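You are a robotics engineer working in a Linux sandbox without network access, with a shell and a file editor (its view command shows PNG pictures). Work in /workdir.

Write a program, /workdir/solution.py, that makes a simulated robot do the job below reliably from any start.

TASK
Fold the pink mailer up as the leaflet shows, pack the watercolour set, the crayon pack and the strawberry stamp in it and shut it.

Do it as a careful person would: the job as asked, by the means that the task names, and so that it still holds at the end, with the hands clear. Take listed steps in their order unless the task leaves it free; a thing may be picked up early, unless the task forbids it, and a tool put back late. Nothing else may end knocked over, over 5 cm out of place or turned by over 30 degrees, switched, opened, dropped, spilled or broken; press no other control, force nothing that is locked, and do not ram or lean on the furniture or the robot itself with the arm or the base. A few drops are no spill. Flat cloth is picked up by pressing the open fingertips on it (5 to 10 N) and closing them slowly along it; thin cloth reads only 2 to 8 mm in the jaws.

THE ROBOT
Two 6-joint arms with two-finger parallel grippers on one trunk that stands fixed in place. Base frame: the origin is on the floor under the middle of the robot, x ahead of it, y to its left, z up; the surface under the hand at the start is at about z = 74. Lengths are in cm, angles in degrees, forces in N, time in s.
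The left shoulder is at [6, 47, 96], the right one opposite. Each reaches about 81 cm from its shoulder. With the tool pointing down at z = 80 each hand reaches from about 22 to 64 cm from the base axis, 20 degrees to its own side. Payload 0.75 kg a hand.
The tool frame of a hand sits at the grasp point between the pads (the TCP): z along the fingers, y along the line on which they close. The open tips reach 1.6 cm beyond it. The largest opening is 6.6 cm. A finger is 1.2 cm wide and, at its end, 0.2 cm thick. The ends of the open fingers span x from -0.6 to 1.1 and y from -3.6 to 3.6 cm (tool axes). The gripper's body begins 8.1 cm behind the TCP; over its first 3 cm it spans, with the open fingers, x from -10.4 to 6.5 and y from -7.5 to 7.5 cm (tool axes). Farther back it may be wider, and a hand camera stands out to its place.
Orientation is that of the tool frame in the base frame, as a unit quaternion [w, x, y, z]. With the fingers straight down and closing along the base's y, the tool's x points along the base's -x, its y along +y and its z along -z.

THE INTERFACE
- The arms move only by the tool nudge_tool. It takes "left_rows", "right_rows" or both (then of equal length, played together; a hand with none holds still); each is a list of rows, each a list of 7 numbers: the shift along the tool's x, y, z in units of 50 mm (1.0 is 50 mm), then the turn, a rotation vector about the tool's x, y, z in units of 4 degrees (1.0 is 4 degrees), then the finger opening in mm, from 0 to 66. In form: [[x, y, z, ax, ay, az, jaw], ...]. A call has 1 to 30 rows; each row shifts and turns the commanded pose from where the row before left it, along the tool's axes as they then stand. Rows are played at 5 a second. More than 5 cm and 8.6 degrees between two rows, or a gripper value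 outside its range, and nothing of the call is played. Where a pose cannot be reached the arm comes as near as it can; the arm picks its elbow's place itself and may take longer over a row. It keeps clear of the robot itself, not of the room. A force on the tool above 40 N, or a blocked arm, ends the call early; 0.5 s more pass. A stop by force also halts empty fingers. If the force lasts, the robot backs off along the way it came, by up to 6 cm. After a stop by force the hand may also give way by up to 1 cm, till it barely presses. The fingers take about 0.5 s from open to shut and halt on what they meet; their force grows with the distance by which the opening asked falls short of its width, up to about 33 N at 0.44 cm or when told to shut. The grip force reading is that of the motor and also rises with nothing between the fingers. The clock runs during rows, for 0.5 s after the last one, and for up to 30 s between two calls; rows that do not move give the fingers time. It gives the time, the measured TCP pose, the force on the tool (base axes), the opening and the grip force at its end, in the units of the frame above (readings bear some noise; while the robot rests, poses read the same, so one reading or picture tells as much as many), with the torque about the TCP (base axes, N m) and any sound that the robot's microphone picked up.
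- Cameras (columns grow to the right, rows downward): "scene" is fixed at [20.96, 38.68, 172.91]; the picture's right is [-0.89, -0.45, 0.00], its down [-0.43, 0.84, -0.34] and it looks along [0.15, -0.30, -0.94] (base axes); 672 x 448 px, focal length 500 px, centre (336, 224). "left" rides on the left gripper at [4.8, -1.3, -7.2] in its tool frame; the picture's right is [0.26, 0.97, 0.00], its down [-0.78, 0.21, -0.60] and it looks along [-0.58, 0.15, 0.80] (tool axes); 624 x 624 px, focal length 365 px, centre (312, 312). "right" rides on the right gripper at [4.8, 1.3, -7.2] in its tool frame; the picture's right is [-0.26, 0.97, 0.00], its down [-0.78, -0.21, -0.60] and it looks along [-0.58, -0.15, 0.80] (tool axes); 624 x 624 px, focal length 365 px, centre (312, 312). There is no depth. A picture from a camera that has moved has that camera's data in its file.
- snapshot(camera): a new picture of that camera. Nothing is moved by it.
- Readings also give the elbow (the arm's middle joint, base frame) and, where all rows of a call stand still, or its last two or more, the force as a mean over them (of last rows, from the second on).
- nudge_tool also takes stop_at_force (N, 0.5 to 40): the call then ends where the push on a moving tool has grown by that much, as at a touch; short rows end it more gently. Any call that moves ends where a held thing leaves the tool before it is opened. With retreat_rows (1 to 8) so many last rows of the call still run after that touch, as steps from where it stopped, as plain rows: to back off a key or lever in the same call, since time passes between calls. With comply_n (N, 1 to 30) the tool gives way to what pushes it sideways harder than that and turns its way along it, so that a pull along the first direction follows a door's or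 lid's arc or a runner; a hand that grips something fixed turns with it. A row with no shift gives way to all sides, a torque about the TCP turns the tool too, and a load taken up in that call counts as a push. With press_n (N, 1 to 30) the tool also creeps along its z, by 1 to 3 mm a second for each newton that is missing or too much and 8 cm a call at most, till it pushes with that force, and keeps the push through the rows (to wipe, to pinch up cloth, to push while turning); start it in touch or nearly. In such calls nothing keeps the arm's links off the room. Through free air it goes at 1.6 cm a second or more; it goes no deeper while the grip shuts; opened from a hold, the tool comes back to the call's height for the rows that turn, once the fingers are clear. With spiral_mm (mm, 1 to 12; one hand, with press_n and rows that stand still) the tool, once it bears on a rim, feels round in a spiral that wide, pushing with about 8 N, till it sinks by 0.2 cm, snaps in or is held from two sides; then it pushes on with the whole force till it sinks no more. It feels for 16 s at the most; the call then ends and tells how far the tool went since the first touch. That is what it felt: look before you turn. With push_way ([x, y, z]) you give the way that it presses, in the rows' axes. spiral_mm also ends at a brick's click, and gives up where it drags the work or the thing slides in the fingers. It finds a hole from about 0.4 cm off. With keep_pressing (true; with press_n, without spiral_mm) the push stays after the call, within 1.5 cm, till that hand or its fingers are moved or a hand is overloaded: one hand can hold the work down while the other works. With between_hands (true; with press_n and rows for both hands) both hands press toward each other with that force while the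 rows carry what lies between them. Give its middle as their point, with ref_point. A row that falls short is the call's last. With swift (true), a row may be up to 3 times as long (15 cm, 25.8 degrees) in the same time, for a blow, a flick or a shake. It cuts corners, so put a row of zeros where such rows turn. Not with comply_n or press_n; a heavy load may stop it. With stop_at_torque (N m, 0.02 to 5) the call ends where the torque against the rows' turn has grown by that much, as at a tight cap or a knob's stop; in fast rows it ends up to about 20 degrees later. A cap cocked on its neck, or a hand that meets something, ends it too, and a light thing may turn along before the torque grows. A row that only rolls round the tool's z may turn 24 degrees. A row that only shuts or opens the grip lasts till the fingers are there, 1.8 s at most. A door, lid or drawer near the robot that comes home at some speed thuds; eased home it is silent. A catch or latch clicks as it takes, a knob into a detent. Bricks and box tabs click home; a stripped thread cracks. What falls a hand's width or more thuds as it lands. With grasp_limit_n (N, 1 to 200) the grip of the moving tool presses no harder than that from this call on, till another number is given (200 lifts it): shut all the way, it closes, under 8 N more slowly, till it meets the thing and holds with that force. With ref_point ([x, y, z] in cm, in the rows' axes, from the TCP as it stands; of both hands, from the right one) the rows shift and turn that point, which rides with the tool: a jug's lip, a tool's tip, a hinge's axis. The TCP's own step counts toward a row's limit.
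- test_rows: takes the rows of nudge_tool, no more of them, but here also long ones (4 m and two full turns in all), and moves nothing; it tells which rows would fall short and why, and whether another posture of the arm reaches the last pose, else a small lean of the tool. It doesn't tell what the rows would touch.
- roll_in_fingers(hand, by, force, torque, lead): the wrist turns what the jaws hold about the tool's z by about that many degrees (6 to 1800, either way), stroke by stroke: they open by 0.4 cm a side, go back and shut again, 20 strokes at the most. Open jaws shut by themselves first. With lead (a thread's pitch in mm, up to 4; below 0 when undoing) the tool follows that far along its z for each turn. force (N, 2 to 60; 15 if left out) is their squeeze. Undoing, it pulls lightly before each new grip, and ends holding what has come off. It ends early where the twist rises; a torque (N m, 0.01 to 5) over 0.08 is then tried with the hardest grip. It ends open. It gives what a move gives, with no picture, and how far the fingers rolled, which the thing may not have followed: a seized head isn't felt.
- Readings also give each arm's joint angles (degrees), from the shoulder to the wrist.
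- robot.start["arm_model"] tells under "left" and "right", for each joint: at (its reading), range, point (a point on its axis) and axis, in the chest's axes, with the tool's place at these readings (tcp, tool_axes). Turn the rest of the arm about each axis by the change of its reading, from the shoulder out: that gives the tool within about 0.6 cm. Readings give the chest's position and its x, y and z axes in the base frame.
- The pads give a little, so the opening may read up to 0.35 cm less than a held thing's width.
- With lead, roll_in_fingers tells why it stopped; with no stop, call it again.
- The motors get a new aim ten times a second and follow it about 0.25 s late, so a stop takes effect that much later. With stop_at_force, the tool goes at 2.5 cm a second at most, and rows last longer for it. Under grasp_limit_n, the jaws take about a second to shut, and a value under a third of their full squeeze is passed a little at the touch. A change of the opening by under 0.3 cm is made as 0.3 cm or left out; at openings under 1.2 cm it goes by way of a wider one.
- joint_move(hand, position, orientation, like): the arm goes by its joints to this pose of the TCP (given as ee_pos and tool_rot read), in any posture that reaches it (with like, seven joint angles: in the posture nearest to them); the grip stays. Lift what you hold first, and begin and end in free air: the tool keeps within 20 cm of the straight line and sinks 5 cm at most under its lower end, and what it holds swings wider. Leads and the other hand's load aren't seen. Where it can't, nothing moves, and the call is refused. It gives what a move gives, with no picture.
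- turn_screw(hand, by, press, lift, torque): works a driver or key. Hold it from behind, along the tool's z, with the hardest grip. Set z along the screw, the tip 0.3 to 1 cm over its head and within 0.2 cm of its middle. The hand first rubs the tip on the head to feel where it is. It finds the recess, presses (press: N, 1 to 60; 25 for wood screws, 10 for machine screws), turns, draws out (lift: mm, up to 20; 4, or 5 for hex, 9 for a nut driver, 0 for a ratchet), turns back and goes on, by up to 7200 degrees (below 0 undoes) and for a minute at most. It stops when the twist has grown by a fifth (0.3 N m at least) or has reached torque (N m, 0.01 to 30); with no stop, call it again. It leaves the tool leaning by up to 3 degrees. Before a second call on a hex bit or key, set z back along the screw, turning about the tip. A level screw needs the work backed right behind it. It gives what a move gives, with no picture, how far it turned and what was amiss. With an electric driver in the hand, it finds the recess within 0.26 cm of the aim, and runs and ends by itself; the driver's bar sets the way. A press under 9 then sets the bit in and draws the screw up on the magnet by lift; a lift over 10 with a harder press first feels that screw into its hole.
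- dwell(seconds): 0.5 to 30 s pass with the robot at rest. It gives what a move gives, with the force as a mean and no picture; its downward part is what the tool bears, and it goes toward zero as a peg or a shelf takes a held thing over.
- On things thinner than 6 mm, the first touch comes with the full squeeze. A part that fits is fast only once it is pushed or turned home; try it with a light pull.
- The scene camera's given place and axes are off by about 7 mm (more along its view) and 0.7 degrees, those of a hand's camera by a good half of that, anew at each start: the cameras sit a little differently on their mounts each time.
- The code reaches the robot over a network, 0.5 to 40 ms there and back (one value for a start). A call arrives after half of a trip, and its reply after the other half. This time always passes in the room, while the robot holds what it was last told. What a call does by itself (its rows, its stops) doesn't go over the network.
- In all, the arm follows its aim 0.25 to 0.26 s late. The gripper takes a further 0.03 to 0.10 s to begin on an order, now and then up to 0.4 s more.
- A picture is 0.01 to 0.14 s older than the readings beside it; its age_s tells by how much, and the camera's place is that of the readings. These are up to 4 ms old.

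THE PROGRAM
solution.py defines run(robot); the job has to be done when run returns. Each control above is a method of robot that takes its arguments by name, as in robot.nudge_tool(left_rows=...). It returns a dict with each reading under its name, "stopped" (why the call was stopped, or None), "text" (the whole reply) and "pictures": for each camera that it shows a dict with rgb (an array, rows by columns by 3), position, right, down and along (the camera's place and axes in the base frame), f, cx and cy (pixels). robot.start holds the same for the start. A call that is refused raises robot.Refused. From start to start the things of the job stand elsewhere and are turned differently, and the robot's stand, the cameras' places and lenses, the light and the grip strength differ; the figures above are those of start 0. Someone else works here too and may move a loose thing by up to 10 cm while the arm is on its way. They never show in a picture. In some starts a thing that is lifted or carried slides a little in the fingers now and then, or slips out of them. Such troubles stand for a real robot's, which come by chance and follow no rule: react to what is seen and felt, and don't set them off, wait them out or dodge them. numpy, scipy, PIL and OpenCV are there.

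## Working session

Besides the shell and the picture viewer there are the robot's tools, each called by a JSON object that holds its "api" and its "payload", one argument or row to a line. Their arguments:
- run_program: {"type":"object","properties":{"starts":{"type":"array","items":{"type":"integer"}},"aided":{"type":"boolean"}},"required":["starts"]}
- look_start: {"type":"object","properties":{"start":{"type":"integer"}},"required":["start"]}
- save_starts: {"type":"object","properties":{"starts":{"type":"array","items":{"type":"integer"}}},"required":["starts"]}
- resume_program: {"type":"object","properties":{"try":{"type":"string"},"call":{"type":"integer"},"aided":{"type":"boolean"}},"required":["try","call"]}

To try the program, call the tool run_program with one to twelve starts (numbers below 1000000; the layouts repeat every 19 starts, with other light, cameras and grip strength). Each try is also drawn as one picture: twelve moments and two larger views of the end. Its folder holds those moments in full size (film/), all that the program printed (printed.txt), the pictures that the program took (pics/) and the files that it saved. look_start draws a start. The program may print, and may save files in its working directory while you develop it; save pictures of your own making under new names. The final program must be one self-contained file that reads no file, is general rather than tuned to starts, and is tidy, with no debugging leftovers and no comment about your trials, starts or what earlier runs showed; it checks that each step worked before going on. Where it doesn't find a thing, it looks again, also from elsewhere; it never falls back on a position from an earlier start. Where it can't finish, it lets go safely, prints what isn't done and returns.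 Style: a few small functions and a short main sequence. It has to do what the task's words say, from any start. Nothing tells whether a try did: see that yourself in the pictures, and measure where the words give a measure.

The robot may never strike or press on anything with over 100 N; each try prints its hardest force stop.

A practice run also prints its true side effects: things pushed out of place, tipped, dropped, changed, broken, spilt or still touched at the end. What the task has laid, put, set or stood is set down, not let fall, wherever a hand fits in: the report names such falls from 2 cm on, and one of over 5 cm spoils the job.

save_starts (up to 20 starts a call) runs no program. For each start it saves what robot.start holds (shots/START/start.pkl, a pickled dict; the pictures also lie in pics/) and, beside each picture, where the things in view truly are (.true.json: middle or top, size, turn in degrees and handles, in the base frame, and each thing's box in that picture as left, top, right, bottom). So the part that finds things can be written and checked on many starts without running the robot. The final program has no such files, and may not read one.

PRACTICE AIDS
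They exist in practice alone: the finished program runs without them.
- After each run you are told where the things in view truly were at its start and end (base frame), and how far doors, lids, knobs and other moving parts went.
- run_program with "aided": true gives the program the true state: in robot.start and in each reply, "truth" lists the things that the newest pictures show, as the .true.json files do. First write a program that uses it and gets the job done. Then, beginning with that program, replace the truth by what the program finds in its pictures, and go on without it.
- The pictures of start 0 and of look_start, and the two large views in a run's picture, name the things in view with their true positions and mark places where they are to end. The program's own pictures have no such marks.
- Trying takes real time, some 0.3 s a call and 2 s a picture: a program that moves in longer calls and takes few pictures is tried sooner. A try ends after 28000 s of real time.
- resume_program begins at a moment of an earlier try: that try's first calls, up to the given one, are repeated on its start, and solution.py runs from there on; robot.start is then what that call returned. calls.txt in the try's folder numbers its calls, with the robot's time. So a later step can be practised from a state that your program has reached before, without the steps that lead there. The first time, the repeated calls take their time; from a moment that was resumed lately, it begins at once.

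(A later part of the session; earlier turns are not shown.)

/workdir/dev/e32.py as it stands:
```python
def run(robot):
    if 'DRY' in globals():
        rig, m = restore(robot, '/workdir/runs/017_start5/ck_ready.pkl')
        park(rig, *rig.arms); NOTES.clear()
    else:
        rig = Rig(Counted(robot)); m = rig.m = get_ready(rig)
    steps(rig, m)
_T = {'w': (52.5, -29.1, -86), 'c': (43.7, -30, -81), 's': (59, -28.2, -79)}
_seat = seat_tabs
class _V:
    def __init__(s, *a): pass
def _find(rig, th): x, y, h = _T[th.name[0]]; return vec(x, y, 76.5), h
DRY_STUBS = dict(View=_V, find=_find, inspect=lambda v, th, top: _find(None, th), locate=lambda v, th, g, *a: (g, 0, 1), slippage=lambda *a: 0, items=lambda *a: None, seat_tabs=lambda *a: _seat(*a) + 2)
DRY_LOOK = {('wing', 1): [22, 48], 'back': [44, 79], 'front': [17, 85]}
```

```bash
cd /workdir; for s in 18 4 9; do echo "#### $s"; sed -n '/== 7/,$p' runs/078_start$s/log.txt | grep -v '^  aligned\|^  (' | cut -c1-170 | head -18; done; echo "### 11";  sed -n '/== 9/,$p' runs/078_start11/log.txt | grep -v '^  aligned\|^  (\|^    [wcs]' | cut -c1-150
```

```text
#### 18
== 7 kink_flap from call 190
[look] #200 t=570 x=35.4 y=11.7 yaw=-5 front=74 back=72 Lfe=85 Lbe=79 Rfe=87 Rbe=88 e=0.93
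[look] #212 t=606 x=35.4 y=11.9 yaw=-5 front=74 back=72 Lfe=85 Lbe=80 Rfe=88 Rbe=88(!82) Ri=25 e=0.98
== 8 lift_flap from call 212
[look] #221 t=634 x=35.4 y=11.9 yaw=-5 front=74 back=73 Lfe=85 Lbe=81 Rfe=89 Rbe=87(!82) Ro=36 Ri=24 e=0.98
== 9 roll_side from call 221
[low] #231 x=36.0 y=12.3 yaw=-5 front=86 back=83 lid=6 Lfe=89 Lbe=86 Rfe=90 Rbe=89 Ro=89 Rt=44 Ri=111
[caged] #233 x=35.8 y=10.8 yaw=-5 tilt=3 front=87 back=83 lid=6 Lfe=75 Lbe=73 Lo=3 Rfe=90 Rbe=90 Ro=90 Rt=35 Ri=128
[seated] #236 x=35.8 y=10.7 yaw=-5 front=88 back=84 lid=6 Lfe=71 Lbe=68 Rfe=90 Rbe=90 Ro=90 Rt=35 Ri=127
[caged] #239 x=35.9 y=10.7 yaw=-5 tilt=3 front=88 back=84 lid=6 Lfe=72 Lbe=70 Lo=3 Rfe=90 Rbe=90 Ro=90 Rt=33 Ri=130
[seated] #242 x=35.9 y=10.7 yaw=-5 front=88 back=84 lid=6 Lfe=69 Lbe=66 Rfe=90 Rbe=90 Ro=90 Rt=34 Ri=129
[caged] #245 x=36.0 y=10.7 yaw=-5 tilt=3 front=88 back=84 lid=6 Lfe=71 Lbe=67 Lo=3 Rfe=90 Rbe=90 Ro=90 Rt=32 Ri=131
[seated] #248 x=36.0 y=10.7 yaw=-5 front=89 back=85 lid=6 Lfe=68 Lbe=64 Rfe=90 Rbe=90 Ro=90 Rt=33 Ri=130
[look] #254 t=702 x=35.7 y=9.6(!8.0) yaw=-3 front=90 back=87 Lfe=91(!54) Lbe=84(!46) Lw=7(!-1) Rfe=89 Rbe=87 Ro=41 Rt=-6 Ri=60 e=0.92 TILT 4
STOP stopped in row 9 (right hand): the force on the tool passed its limit at 40 N (the reading [-6.9  3.9  4.4] [-1.2 -1.2  2.6]
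Starting over: stopped in row 9 (right hand): the force on the tool passed its limit at 40 N (the readings are from after the stop); the commanded pose is now the measure
   at ['bring:817', 'slide:806', 'move:280', '_play2:1456'] 261
[trouble] #262 x=36.9 y=14.7 yaw=-4 front=83 back=74 Lfe=91 Lbe=67 Rfe=84 Rbe=82 Ro=21 Rt=23 Ri=78
#### 4
== 7 kink_flap from call 191
[look] #201 t=572 x=35.4 y=11.8 yaw=-6 front=74 back=71 Lfe=85 Lbe=91(!81) Rfe=86 Rbe=85 e=0.97
[look] #213 t=608 x=35.3 y=11.9 yaw=-5 front=76 back=71 Lfe=85 Lbe=90(!81) Rfe=86 Rbe=85 Ri=20 e=0.99
== 8 lift_flap from call 213
[look] #222 t=636 x=35.4 y=11.9 yaw=-5 front=75 back=71 Lfe=85 Lbe=90(!81) Rfe=86 Rbe=85 Ro=37 Ri=22(!16) e=1.00
== 9 roll_side from call 222
[low] #232 x=35.0 y=12.3 yaw=-5 front=91 back=88 lid=6 Lfe=82 Lbe=82 Rfe=90 Rbe=90 Ro=90 Rt=70 Ri=86
STOP stopped in row 6 (right hand): the held thing left the tool; the commanded pose is now the [-0.9 -1.4  1.7] [2.  3.9 1. ]
[caged] #237 x=35.0 y=12.1 yaw=-5 front=91 back=90 lid=6 Lfe=79 Lbe=78 Rfe=90 Rbe=90 Ro=90 Rt=64 Ri=113
[seated] #240 x=34.9 y=12.1 yaw=-5 front=91 back=90 lid=6 Lfe=76 Lbe=75 Rfe=90 Rbe=90 Ro=90 Rt=65 Ri=114
[caged] #243 x=35.0 y=12.1 yaw=-5 tilt=4 front=91 back=90 lid=5 Lfe=79 Lbe=78 Lo=4 Rfe=90 Rbe=90 Ro=90 Rt=63 Ri=113
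[seated] #246 x=34.7 y=11.8 yaw=-6 front=91 back=91 lid=6 Lfe=72 Lbe=70 Rfe=90 Rbe=90 Ro=90 Rt=64 Ri=116
[caged] #249 x=34.9 y=12.2 yaw=-5 tilt=3 front=91 back=90 lid=6 Lfe=79 Lbe=77 Lo=3 Rfe=90 Rbe=90 Ro=90 Rt=60 Ri=115
[seated] #252 x=34.6 y=11.8 yaw=-6 front=91 back=91 lid=6 Lfe=72 Lbe=69 Rfe=90 Rbe=90 Ro=90 Rt=62 Ri=118
MOVED [  7.4  14.9 -53.1] [35.4 11.9 -5.1]
[look] #258 t=708 x=9.8(!45.4) y=16.7(!-31.5) yaw=-47 front=75(!81) back=65 lid=9 Lfe=85(!65) Lbe=90 Lw=-13 Rfe=86 Rbe=85 Ro=52(!27) Rt=54(!27) Ri=57(!82) e=nan TILT 59
STOP a hand fell short [3.2 1.2 5.2] [ -2.2 -25.4  27.2]
Starting over: a hand fell short
#### 9
== 7 kink_flap from call 183
[look] #193 t=558 x=35.4 y=11.5 yaw=-5 front=74 back=71 Lfe=86 Lbe=87(!82) Rfe=90 Rbe=84 e=0.99
[look] #205 t=595 x=35.4 y=11.6 yaw=-5 front=75 back=71 Lfe=87(!82) Lbe=87(!82) Rfe=90(!82) Rbe=84 Ri=18 e=0.99
== 8 lift_flap from call 205
[look] #214 t=623 x=35.5 y=11.6 yaw=-5 front=74 back=72 Lfe=87(!82) Lbe=88(!82) Rfe=90(!82) Rbe=83 Ro=41 Ri=12(!17) e=0.99
== 9 roll_side from call 214
[low] #224 x=35.4 y=11.5 yaw=-5 front=85 back=82 lid=5 Lfe=84 Lbe=84 Rfe=89 Rbe=89 Ro=89 Rt=63 Ri=93
STOP stopped in row 6 (right hand): the held thing left the tool; the commanded pose is now the [-0.4 -0.3  2.8] [-1.8 -4.1  0.4]
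[caged] #229 x=35.1 y=11.1 yaw=-6 tilt=5 front=86 back=84 lid=5 Lfe=82 Lbe=81 Lo=5 Rfe=90 Rbe=90 Ro=90 Rt=60 Ri=118
[seated] #232 x=35.1 y=10.9 yaw=-6 front=87 back=85 lid=5 Lfe=75 Lbe=73 Rfe=90 Rbe=90 Ro=90 Rt=62 Ri=118
[caged] #235 x=35.2 y=11.0 yaw=-6 tilt=4 front=87 back=85 lid=5 Lfe=78 Lbe=77 Lo=4 Rfe=90 Rbe=90 Ro=90 Rt=58 Ri=119
[seated] #238 x=35.1 y=10.9 yaw=-6 front=87 back=85 lid=5 Lfe=74 Lbe=72 Rfe=90 Rbe=90 Ro=90 Rt=61 Ri=119
STOP stopped in row 9 (right hand): the held thing left the tool; the commanded pose is now the [-0.2  1.7  2.7] [-3.3 -5.6  0. ]
[caged] #244 x=35.2 y=10.9 yaw=-6 tilt=4 front=88 back=86 lid=6 Lfe=76 Lbe=74 Lo=4 Rfe=90 Rbe=90 Ro=90 Rt=57 Ri=119
[seated] #247 x=35.1 y=10.8 yaw=-6 front=88 back=86 lid=5 Lfe=73 Lbe=70 Rfe=90 Rbe=90 Ro=90 Rt=61 Ri=119
MOVED [ 11.   -0.2 -64.7] [35.5 11.6 -4.7]
[look] #253 t=700 x=13.4(!43.3) y=1.6(!-30.8) yaw=-60(!-33) front=74(!82) back=90(!66) Lfe=87(!66) Lbe=88(!65) Lw=-10 Rfe=90(!83) Rbe=83 Ro=52(!23) Rt=54(!24) Ri=57(!82) 
Starting over: the right hand can't reach [  3.1 -22.9  89. ]
### 11
== 9 roll_side from call 213
[low] #223 x=34.8 y=11.6 yaw=-6 front=86 back=88 lid=6 Lfe=81 Lbe=83 Rfe=90 Rbe=90 Ro=90 Rt=98 Ri=59
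STOP stopped in row 6 (right hand): the held thing left the tool; the commanded pose is now the [-1.1  0.1  2.8] [ 0.2 -1.8  0. ]
[caged] #228 x=34.9 y=11.8 yaw=-6 front=86 back=89 lid=6 Lfe=81 Lbe=82 Rfe=90 Rbe=90 Ro=90 Rt=70 Ri=108
[seated] #231 x=34.9 y=11.8 yaw=-6 front=86 back=89 lid=6 Lfe=78 Lbe=78 Rfe=90 Rbe=90 Ro=90 Rt=69 Ri=110
[caged] #234 x=34.9 y=11.8 yaw=-6 front=87 back=89 lid=6 Lfe=78 Lbe=78 Rfe=90 Rbe=90 Ro=90 Rt=69 Ri=109
  SOUND 236 heard: click, click
[seated] #237 x=34.9 y=11.8 yaw=-6 front=87 back=90 lid=6 Lfe=77 Lbe=77 Rfe=90 Rbe=90 Ro=90 Rt=81 Ri=100
[look] #247 t=689 x=35.5(!34.9) y=11.7 yaw=-5 lid=9 Lfe=89(!75) Lbe=88(!76) e=0.97
== 10 kink_flap from call 247
[look] #256 t=713 x=41.3(!40.8) y=0.8 yaw=16 lid=8 Lfe=89(!76) Lbe=89 e=0.92
[look] #265 t=741 x=41.4 y=0.6 yaw=15 lid=8 Lfe=89(!76) Lbe=90 Li=22 e=0.89
== 11 lift_flap from call 265
[look] #274 t=768 x=41.7(!41.0) y=0.6 yaw=15 Lfe=89(!82) Lbe=90 Lo=37 Li=20 e=0.87
== 12 roll_side from call 274
[low] #280 x=41.1 y=0.4 yaw=15 lid=6 Lfe=90 Lbe=90 Lo=90 Lt=99 Li=56
[caged] #282 x=40.7 y=0.8 yaw=15 tilt=5 lid=6 Lfe=90 Lbe=90 Lo=90 Lt=70 Li=106
[seated] #285 x=40.7 y=0.8 yaw=15 lid=6 Lfe=90 Lbe=90 Lo=90 Lt=70 Li=108
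[caged] #288 x=41.0 y=0.7 yaw=14 lid=6 Lfe=90 Lbe=90 Lo=90 Lt=69 Li=109
  SOUND 290 heard: click, click
[seated] #291 x=41.0 y=0.6 yaw=14 lid=6 Lfe=90 Lbe=90 Lo=90 Lt=82 Li=98
[look] #301 t=829 x=41.5(!40.9) y=0.8 yaw=15 lid=8 e=0.99
== 13 watercolour set from call 301
[look] #305 t=834 x=32.1(!31.5) y=-0.0 yaw=24 lid=8 e=0.93
find watercolour set [ 43.  -28.3  76.5] 110 0.87
inspect [ 43.12 -28.46  76.5 ] 111 0.91
width 4.9
in hand 0.0 4.9
packed [-0.1  0.7  1.9] 0.85
[look] #333 t=894 x=32.2(!31.5) y=-0.2 yaw=24 lid=7 e=0.98
== 14 crayon pack from call 333
find crayon pack [ 51.3 -25.   76.6] 120 0.72
inspect [ 51.46 -25.38  76.6 ] 114 0.89
width 5.32
in hand 0.0 5.32
packed [ 0.4 -5.4  2. ] 0.81
[look] #359 t=943 x=32.6(!32.0) y=-1.1 yaw=24 lid=7 e=0.97
== 15 strawberry stamp from call 359
find strawberry stamp [ 35.  -31.7  76.7] 10 0.72
inspect [ 35.25 -31.42  76.7 ] 45 0.29
[look] #372 t=962 x=32.6(!32.0) y=-1.1 yaw=24 lid=7 e=0.96
find strawberry stamp [ 39.7 -29.   76.7] 80 0.74
inspect [ 39.79 -28.75  76.7 ] 57 0.79
width 4.41
in hand 0.0 4.41
packed [-2.7  7.3  2.1] 0.51
[look] #398 t=1016 x=32.4(!31.8) y=-0.9 yaw=24 lid=7 e=0.98
== 16 fold_wing from call 398
[look] #405 t=1032 x=38.9(!37.9) y=0.3 yaw=4(!2) lid=8 e=0.84
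[look] #420 t=1080 x=38.5(!37.9) y=0.3 yaw=4 lid=7 Lw=103 e=0.88
== 17 crease_tuck from call 420
[look] #434 t=1127 x=38.7(!37.9) y=0.1 yaw=2 lid=8 tuck=57 Lw=91(!97) e=0.95
== 18 fold_wing from call 434
[look] #445 t=1162 x=38.7(!37.9) y=0.2 yaw=2 lid=7 tuck=56 Lw=89(!97) Rw=96 e=0.96
== 19 close_lid from call 445
[wrapped] #452 x=37.9 y=0.2 yaw=3 lid=14 tuck=115 Lw=97 Rw=95
[over] #454 x=38.3 y=0.3 yaw=4 lid=47 tuck=114 Lw=97 Rw=95
[in] #456 x=38.5 y=0.4 yaw=5 lid=71 tuck=109 Lw=97 Rw=95
[taken] #458 x=38.5 y=0.3 yaw=5 lid=74 tuck=102 Lw=97 Rw=95
[pressed] #461 x=38.5 y=0.3 yaw=5 lid=91 tuck=89 Lw=96 Rw=95
[look] #467 t=1218 x=39.0(!38.5) y=0.3 yaw=6 lid=89 tuck=90 Lw=89(!96) Rw=96 e=0.91
END
```

```bash
cd /workdir && ls && wc -l src/*.py && cat go.sh build.sh last.sh
```

```text
__pycache__
build.sh
dev
go.sh
last.sh
pics
runs
shots
solution.py
src
start0
   73 src/a_head.py
  231 src/b_arm.py
  327 src/c_vision.py
   92 src/d_setup.py
  301 src/e_fold.py
  200 src/f_pack.py
   69 src/g_shut.py
   68 src/h_main.py
 1361 total
#!/bin/bash
# go.sh            : dev build that runs all steps from the start
# go.sh TRY CALL FIRST [LAST] : dev build that resumes
cd /workdir
if [ -z "$1" ]; then ./build.sh dev/e32.py; else
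printf "def run(robot):\n    rig, m = at(robot, '$1', $2)\n    steps(rig, m, $3, ${4:-99})\n" > dev/e_resume.py; ./build.sh dev/e_resume.py; fi
#!/bin/bash
# usage: build.sh exp.py  (dev build)   |  build.sh final
cd /workdir
if [ "$1" = final ]; then cat src/*.py | grep -v '#DEV$' > solution.py; else cat src/*.py dev/devlib.py $1 > solution.py; fi
cat src/*.py dev/devlib.py > dev/all.py
python3 -m py_compile solution.py
#!/bin/bash
# usage: last.sh [try-number] [lines]
d=$(ls -d /workdir/runs/${1}*/ | tail -1); echo $d; cat $d/log.txt | grep -v '^  aligned' | tail -n ${2:-400} | cut -c1-${3:-230}; tail -3 $d/printed.txt
```

```bash
cd /workdir && cat src/a_head.py src/b_arm.py src/d_setup.py src/h_main.py
```

```text
"""Fold the pink mailer, pack the three things from the board in it and shut it.

Lengths are in cm and angles in degrees. The mailer's frame has its origin on the table under the middle of the
bottom panel, u (first axis) toward the lid, v to the left and w up.
"""
import re
from contextlib import suppress
from typing import NamedTuple

import cv2
import numpy as np
from scipy.ndimage import map_coordinates
from scipy.optimize import least_squares
from scipy.spatial.transform import Rotation

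X, Y, Z = np.eye(3)
SIDE = {"left": 1, "right": -1}
TABLE = 74.0


class Trouble(Exception):
    """A step did not work."""


def vec(*values):
    return np.array(values, float)


def unit(v):
    return np.asarray(v, float) / np.linalg.norm(v)


def sin(angle):
    return np.sin(np.radians(angle))


def cos(angle):
    return np.cos(np.radians(angle))


def wrap(angle, period=360.0):
    return (angle + period / 2) % period - period / 2


def rot(axis, angle):
    """Rotation matrix about a unit axis."""
    x, y, z = axis
    k = np.array([[0, -z, y], [z, 0, -x], [-y, x, 0]])
    return np.eye(3) + sin(angle) * k + (1 - cos(angle)) * k @ k


def from_rotvec(v):
    return Rotation.from_rotvec(v, degrees=True).as_matrix()


def to_rotvec(matrix):
    return Rotation.from_matrix(matrix).as_rotvec(degrees=True)


def axes(z, y):
    """Tool axes with the fingers along z, closing as nearly along y as possible."""
    z = unit(z)
    y = unit(y - z * np.dot(y, z))
    return np.column_stack([np.cross(y, z), y, z])


def leaning(heading, lean):
    """The direction of fingers that lean this far from straight down, the tips leading toward `heading`."""
    return vec(cos(heading) * sin(lean), sin(heading) * sin(lean), -cos(lean))


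def level(heading):
    return vec(cos(heading), sin(heading), 0)

# ---------------------------------------------------------------- arms

UPPER_ARM, ELBOW_BEND, FOREARM, WRIST_TO_TCP = 30.59, 11.23, 30.0, 19.98
WRIST_AXES = np.array([[0, 0, 1], [0, 1, 0], [-1, 0, 0.0]])
JOINT_LOW, JOINT_HIGH = vec(-60, -60, 20, -170, 8, -171), vec(120, 68, 160, 170, 122, 171)
STIFFNESS = vec(135, 135, 165, 40, 70, 40)  # of the joints, N m per radian
OPEN, SHUT = 66.0, 0.0
HAND_OUTLINE = np.array([(x, y * s, -8.1) for x, y in ((6.5, 3), (2.3, 7.5), (-2.3, 7.5), (-10.4, 2.6)) for s in (1, -1)])
PARKED = vec(-3, 0, 101, 24, 83, -102)  # joint readings with the hand out of the way, its camera toward the mailer
CHEST = 17.8  # x of the robot's front


def forward(side, q):
    """TCP position and tool axes at these six joint angles."""
    turn = rot(Z, -side * q[0])
    p = vec(6, 47 * side, 96) + turn @ rot(Y, q[1] + ELBOW_BEND) @ Z * UPPER_ARM
    turn = turn @ rot(Y, q[1] + q[2] - 90)
    p = p + turn[:, 0] * FOREARM
    turn = turn @ rot(X, -side * q[3]) @ rot(Y, q[4]) @ rot(X, -side * q[5])
    return p + turn[:, 0] * WRIST_TO_TCP, turn @ WRIST_AXES


def inverse(side, p, tool):
    """Joint angles for a TCP pose, or None where it is out of reach."""
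    w = p - tool[:, 2] * WRIST_TO_TCP - vec(6, 47 * side, 96)
    d = np.linalg.norm(w)
    if not 10 < d < UPPER_ARM + FOREARM - 0.01:
        return None
    heading = np.degrees(np.arctan2(w[1], w[0]))
    shoulder = np.degrees(np.arctan2(np.hypot(w[0], w[1]), w[2])
                          - np.arccos((d * d + UPPER_ARM ** 2 - FOREARM ** 2) / (2 * d * UPPER_ARM)))
    elbow = 180 - np.degrees(np.arccos((UPPER_ARM ** 2 + FOREARM ** 2 - d * d) / (2 * UPPER_ARM * FOREARM)))
    m = (rot(Z, heading) @ rot(Y, shoulder + elbow - 90)).T @ tool @ WRIST_AXES.T
    roll, pitch, spin = np.degrees([np.arctan2(m[1, 0], -m[2, 0]), np.arccos(np.clip(m[0, 0], -1, 1)),
                                    np.arctan2(m[0, 1], m[0, 2])])
    return vec(-side * heading, shoulder - ELBOW_BEND, elbow + ELBOW_BEND, -side * roll, pitch, -side * spin)


def lag(side, q, way):
    """How far each joint stays behind its command, by weight and by friction, having last moved that way."""
    p, tool = forward(side, q)
    reach = np.linalg.norm((p - 14 * tool[:, 2])[:2] - (6, 47 * side))
    return vec(0.18, 0.0245 * reach, 0.55, 0.15, 0.25, 0.2) * way - vec(0, 0.031 * reach, 0.3, 0, 0, 0)


def wind_up(side, q, push):
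    """How far each joint's command has to lead for the fingertips to push with this force."""
    poses = [forward(side, q + step) for step in np.vstack([np.zeros(6), np.eye(6)])]
    tips = np.array([p + 1.6 * tool[:, 2] for p, tool in poses])
    return np.degrees(np.degrees((tips[1:] - tips[0]) / 100) @ push / STIFFNESS)


class Pose(NamedTuple):
    """A TCP position, tool axes, an opening in mm, and the force that the hand is to exert there."""
    p: np.ndarray
    tool: np.ndarray
    jaw: float
    push: np.ndarray = np.zeros(3)

    def shifted(self, way):
        return self._replace(p=self.p + way, push=np.zeros(3))

    def backed(self, distance):
        return self.shifted(-distance * self.tool[:, 2])

    def toward(self, other, share):
        p, jaw, push = (self[i] + (other[i] - self[i]) * share for i in (0, 2, 3))
        return Pose(p, self.tool @ from_rotvec(to_rotvec(self.tool.T @ other.tool) * share), jaw, push)

    def rows_to(self, other, step):
        return 1 + int(max(np.linalg.norm(other.p - self.p) / step, abs(other.jaw - self.jaw) / 16,
                           np.linalg.norm(to_rotvec(self.tool.T @ other.tool)) / 4,
                           np.linalg.norm((other.push - self.push) * (1, 1, 0.3))))


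class Arm:
    """One arm: its calibration, where it is meant to be and what it was last told."""

    def __init__(self, name, reading):
        self.name, self.side = name, SIDE[name]
        self.offset = np.zeros(6)  # true joint angles minus read ones
        self.mount = np.zeros(6)  # shift and turn of the camera on its mount
        self.sag = np.zeros(3)  # commanded place minus the one reached, apart from friction
        self.jaw = OPEN
        self.update(reading)
        self.restart()

    def restart(self):
        """Carry on from where the arm stands."""
        self.aim = self.drive = self.read.copy()
        self.push = np.zeros(3)
        self.trail = np.zeros(6)  # -1 to 1: the way each joint last moved
        self.told = forward(self.side, self.read + lag(self.side, self.read, 0))

    def update(self, reading):
        self.read = np.delete(reading[self.name + "_joint angles"], 2)
        self.width = reading[self.name + "_grip_width"]
        self.force = np.array(reading[self.name + "_force"])

    def pose(self):
        """Where the TCP truly is."""
        return forward(self.side, self.read + self.offset)

    def goal(self):
        """Where the TCP is meant to be."""
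        return Pose(*forward(self.side, self.aim + self.offset), self.jaw, self.push)

    def parked(self):
        return np.allclose(self.aim, PARKED, atol=3)

    def learn(self):
        self.sag = np.clip(self.sag + self.goal()[0] - self.pose()[0], -1, 1)

    def joints(self, p, tool):
        """The joint readings at which the TCP truly has this pose, or None."""
        q = inverse(self.side, p, tool)
        if q is None:
            return None
        q = q - self.offset
        return q if np.all((q > JOINT_LOW) & (q < JOINT_HIGH)) else None

    def at_ease(self, pose):
        """Whether the hand takes this pose well within its reach and clear of the robot's front."""
        q, wrist = self.joints(pose.p, pose.tool), pose.backed(WRIST_TO_TCP).p - (6, 47 * self.side, 96)
        return (q is not None and abs(q[5]) < 160 and np.linalg.norm(wrist) < 56.5
                and (pose.p + HAND_OUTLINE @ pose.tool.T)[:, 0].min() > CHEST + 1)

    def row(self, q, jaw, push):
        """The row that takes the arm on to the joint readings q, with its friction made up for."""
        p, tool = forward(self.side, q)
        drive = inverse(self.side, p + self.sag, tool)
        drive = q if drive is None or np.abs(drive - q).max() > 20 else drive
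        drive = drive + wind_up(self.side, q, push) if push.any() else drive
        self.trail = np.clip(self.trail + (drive - self.drive) / 0.25, -1, 1)
        self.aim, self.drive, self.jaw, self.push = q, drive, jaw, push
        p, tool = forward(self.side, drive + lag(self.side, drive, self.trail))
        p0, tool0 = self.told
        shift, swing = p - p0, to_rotvec(tool0.T @ tool)
        share = 1 / max(1, np.linalg.norm(shift) / 4.9, np.linalg.norm(swing) / 8.4)
        self.told = p0 + shift * share, tool0 @ from_rotvec(swing * share)
        return [float(x) for x in (*tool0.T @ shift * share / 5, *swing * share / 4, jaw)]

    def reach(self, p, tool):
        q = self.joints(p, tool)
        if q is None:
            raise Trouble(f"the {self.name} hand can't reach {np.round(p, 1)}")
        return q

    def sweep(self, q, jaw):
        """Joint readings and openings, row by row, on the way to q by the joints."""
        poses = [forward(self.side, self.aim + (q - self.aim) * t) for t in np.linspace(0, 1, 13)]
        n = 12 * max(max(np.linalg.norm(b[0] - a[0]) / 2.8, np.linalg.norm(to_rotvec(a[1].T @ b[1])) / 6.0)
                     for a, b in zip(poses, poses[1:]))
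        return [(self.aim + (q - self.aim) * t, jaw, np.zeros(3)) for t in np.linspace(0, 1, int(n) + 2)[1:]]


class Rig:
    """The robot with both arms and the scene camera's calibration."""

    def __init__(self, robot):
        self.robot = robot
        self.left, self.right = self.arms = [Arm(name, robot.start) for name in SIDE]
        self.scene_mount = np.zeros(6)
        self.clicks = 0  # heard so far
        self.align()

    def other(self, arm):
        return self.right if arm is self.left else self.left

    def play(self, tracks, **options):
        """Play {arm: track} together. Card that gives way in the jaws ends a call too; then the rest is played anew."""
        n, done = max(len(track) for track in tracks.values()), 0
        tracks = {arm: track + track[-1:] * (n - len(track)) for arm, track in tracks.items()}
        while done < n:
            rows = {f"{arm.name}_rows": [arm.row(*step) for step in track[done:done + 30]] for arm, track in tracks.items()}
            self.update(self.robot.nudge_tool(**rows, **options))
            stop = self.reply["stopped"] or ("out of reach" in self.reply["text"] and "a hand fell short")
            if not stop:
                done += 30
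                continue
            print("STOP", stop[:90], self.left.force, self.right.force)  #DEV
            tracks = {arm: tracks.get(arm) or [(arm.aim, arm.jaw, arm.push)] * n for arm in self.arms}
            self.align()
            if "held thing" not in stop:
                raise Trouble(stop)
            done += max(int(re.search(r"row (\d+)", stop)[1]) - 1, 1)

    def update(self, reply):
        self.reply = reply
        self.clicks += reply["text"].count("click")
        for arm in self.arms:
            arm.update(reply)

    def move(self, paths, step=1.0, **options):
        """Take each arm of {arm: poses} along straight lines through its poses, all in step."""
        tracks, last = {arm: [] for arm in paths}, {arm: arm.goal() for arm in paths}
        for stage in zip(*paths.values()):
            n = max(last[arm].rows_to(pose, step) for arm, pose in zip(paths, stage))
            for arm, pose in zip(paths, stage):
                between = [last[arm].toward(pose, share) for share in np.arange(1, n + 1) / n]
                tracks[arm] += [(arm.reach(p, tool), jaw, push) for p, tool, jaw, push in between]
                last[arm] = pose
        for arm, track in tracks.items():
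            if np.abs(np.diff([arm.aim] + [row[0] for row in track], axis=0)).max() > 40:
                raise Trouble(f"the {arm.name} wrist would have to flip")
        self.play(tracks, **options)

    def approach(self, paths, step=1.5):
        """Go by the joints to the first pose and on through the others, in free air; learn where the hands rest."""
        for arm in paths:
            arm.sag = np.zeros(3)
        self.play({arm: arm.sweep(arm.reach(*poses[0][:2]), poses[0].jaw) for arm, poses in paths.items()})
        self.move({arm: poses[1:] for arm, poses in paths.items()}, step)
        for arm in paths:
            arm.learn()

    def wait(self, seconds):
        self.update(self.robot.dwell(seconds=seconds))

    def align(self):
        """Name the hands' present poses outright, so that later rows add to a command that is known."""
        for arm in self.arms:
            arm.restart()
        for arm in self.arms:
            p, tool = arm.told
            with suppress(self.robot.Refused):
                self.update(self.robot.joint_move(
                    hand=arm.name, position=p.tolist(), like=np.insert(arm.read, 2, 0).tolist(),
                    orientation=np.roll(Rotation.from_matrix(tool).as_quat(), 1).tolist()))
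                print("  aligned", arm.name, (forward(arm.side, arm.read)[0] - forward(arm.side, arm.aim)[0]).round(1), self.reply["time_s"], self.reply["stopped"])  #DEV


# ---------------------------------------------------------------- getting ready and looking

PLACE = ("x", "y", "yaw")


def park(rig, *arms):
    rig.play({arm: arm.sweep(PARKED, OPEN) for arm in arms})


def way_out(arm, pose):
    """Poses that lead the hand back from this one and out to its own side, in front of the lid."""
    back = pose.backed(12 if pose.tool[2, 2] > -0.95 else 7).shifted(Z)
    return [back, back.shifted(vec(-3, 9 * arm.side, 3))]


def back_off(rig, *arms):
    """Take the hands off whatever they hold or press on."""
    paths = {}
    for arm in arms:
        if not arm.parked():
            loose = arm.goal().shifted(0)._replace(jaw=arm.jaw or min(10 * arm.width + 28, OPEN))
            paths[arm] = [loose, loose, loose.shifted(1.5 * Z), *way_out(arm, loose)]
    for count in (5, 4, 3):
        with suppress(Trouble):
            return paths and rig.move({arm: path[:count] for arm, path in paths.items()}, 1.5)


def let_go(rig, *arms):
    busy = [arm for arm in arms if not arm.parked()]
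    if busy:
        back_off(rig, *busy)
        park(rig, *busy)


def viewpoint(arm, target, heading, lean, facing, distance):
    """Joint readings at which the hand's camera, turned toward `facing`, looks at the target; or None."""
    tool = axes(leaning(heading, lean), rot(Z, facing) @ Y)
    mirror = vec(1, arm.side, 1)
    p = target - tool @ (CAMERA_AXES[:, 2] * mirror * distance + CAMERA_PLACE * mirror)
    return arm.joints(p, tool) if p[2] > TABLE + 8 and min(p[0], p[0] - 14 * tool[0, 2]) > 30 else None


def survey(rig, arm, mailer, count=7):
    """Pictures of the flat blank from postures that differ as much as possible."""
    origin, turn = mailer.frame()
    target = origin + turn @ vec(6, 0, 0)
    options = [viewpoint(arm, target, heading, lean, facing, distance)
               for heading in range(0, 360, 45) for lean in (10, 25, 40) for facing in range(0, 360, 30)
               for distance in (24, 30, 36)]
    options = np.array([q for q in options if q is not None and abs(q[3]) < 60 and 30 < q[4] and abs(q[5]) < 150
                        and (forward(arm.side, q)[1] @ CAMERA_AXES[:, 2])[2] < -0.75 and forward(arm.side, q)[0][0] < 50])
    weight = vec(2, 1, 1, 1.5, 1, 0.5)
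    chosen = [options[np.argmin(np.abs((options - options.mean(0)) * weight).sum(1))]]
    while len(chosen) < count:
        chosen.append(options[np.argmax(np.min([np.linalg.norm((options - q) * weight, axis=1) for q in chosen], 0))])
    views = []
    for q in sorted(chosen, key=lambda q: -q[5]) + [PARKED]:
        rig.play({arm: arm.sweep(q, OPEN)})
        views.append(View(rig, arm))
    return views


def get_ready(rig):
    """Find the blank and calibrate arms and cameras on it."""
    for _ in range(3):
        park(rig, *rig.arms)
        scene = View(rig)
        mailer = find_blank(scene) or find_blank(View(rig, rig.left)) or find_blank(View(rig, rig.right))
        if mailer:
            fit_mailer([scene], mailer, {"x": 2, "y": 2, "yaw": 3}, (8, 4))
            views = [scene] + survey(rig, rig.left, mailer) + survey(rig, rig.right, mailer)
            moved = np.sum(scene.votes() * View(rig).votes() < 0) > 0.1 * scene.silhouette(mailer).sum()
            print("changed", np.sum(scene.votes() * View(rig).votes() < 0) / scene.silhouette(mailer).sum())  #DEV
            if not moved and calibrate(rig, mailer, views):
                return mailer
    raise Trouble("the flat mailer can't be made out")


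def look(rig, mailer, *creases):
    """Update the mailer's place and folds from the scene camera and those of parked hands; `creases` may be anywhere."""
    views = [View(rig)] + [View(rig, arm) for arm in rig.arms if arm.parked()]
    record(rig, mailer, views, creases)  #DEV
    seek(views[0], mailer)
    spread = {name: 6 for name in mailer.loose if mailer.state[name] or name in creases}
    scan(views, mailer, {name: np.arange(-12, 112, 6) for name in spread if name in creases})
    spread.update(x=0.6, y=0.6, yaw=1.5)
    for steps in (np.arange(-3, 4), np.arange(-2, 3) / 2):
        scan(views, mailer, {name: mailer.state[name] + steps * step for name, step in spread.items()})
    errors = fit_mailer(views, mailer, spread, (8, 5, 4))
    report(rig, mailer, views, errors, [k for k in spread if k in PANELS])  #DEV


# ---------------------------------------------------------------- the job

EAR_IN = 62
# Places (x, y, yaw) of the mailer at which both hands reach what they need.
FOR_WING, FOR_WALLS, FOR_RIGHT, FOR_LEFT = (28.5, 12.5, -6), (41, 12.5, -1), (35, 11.5, -6), (42, 0.5, 15)
FOR_PACKING, FOR_LID = (32, 0, 25), (39, 0, 0)

# Where, with which hand, what to do, and how far which creases have to stay folded after it.
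FOLDING = (
    (FOR_WING, "left", pry_wing, {("wing", 1): 38}),
    (FOR_WING, "left", start_back_wall, {"back": 28}),
    (FOR_WALLS, "left", pry_front_wall, {"front": 12}),
    (FOR_WALLS, "left", push_front_wall, {"front": 74}),
    (FOR_WALLS, "left", swing_back_wall, {"back": 70}),
    (FOR_WALLS, "left", turn_ears, {("front ear", 1): EAR_IN, ("back ear", 1): EAR_IN}),
    (FOR_WALLS, "right", turn_ears, {("front ear", -1): EAR_IN, ("back ear", -1): EAR_IN}),
    (FOR_RIGHT, "right", kink_flap, {("inner", -1): 11}),
    (FOR_RIGHT, "right", lift_flap, {("outer", -1): 18}),
    (FOR_RIGHT, "right", roll_side, {("top", -1): 65, ("tabs", -1): 2}),
    (FOR_LEFT, "left", kink_flap, {("inner", 1): 11}),
    (FOR_LEFT, "left", lift_flap, {("outer", 1): 18}),
    (FOR_LEFT, "left", roll_side, {("top", 1): 65, ("tabs", 1): 2}))
SHUTTING = (
    (FOR_LID, "left", fold_wing, {("wing", 1): 84}),
    (FOR_LID, "right", crease_tuck, {"tuck": 45}),
    (FOR_LID, "right", fold_wing, {("wing", -1): 84}),
    (FOR_LID, "right", close_lid, {"lid": 84}))


def fold(rig, mailer, place, hand, action, wanted):
    """Do one step of the leaflet, again if need be, till the cameras show that it holds."""
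    arm = getattr(rig, hand)
    for tries in range(5):
        if all(mailer.state[name] >= angle for name, angle in wanted.items()):
            return
        if tries == 4:
            raise Trouble(f"{action.__name__.replace('_', ' ')} with the {hand} hand doesn't work")
        try:
            bring(rig, mailer, place)
            back_off(rig, arm)
            action(rig, arm, mailer)
            park(rig, arm)
        except Trouble as trouble:
            print("Starting over:", trouble)
            failed(rig, trouble)  #DEV
            let_go(rig, *rig.arms)
        look(rig, mailer, *wanted)


def run(robot):
    rig, left_to_do = Rig(robot), "folding, packing and shutting"
    try:
        mailer = get_ready(rig)
        for step in FOLDING:
            fold(rig, mailer, *step)
        left_to_do = "packing and shutting"
        for thing in THINGS:
            pack(rig, mailer, thing)
        left_to_do = "shutting"
        for step in SHUTTING:
            fold(rig, mailer, *step)
        print("The mailer is folded, packed and shut.")
    except (Trouble, robot.Refused) as trouble:
        print(f"Not done: {left_to_do}, because {trouble}")
    with suppress(Trouble, robot.Refused):
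        let_go(rig, *rig.arms)
```

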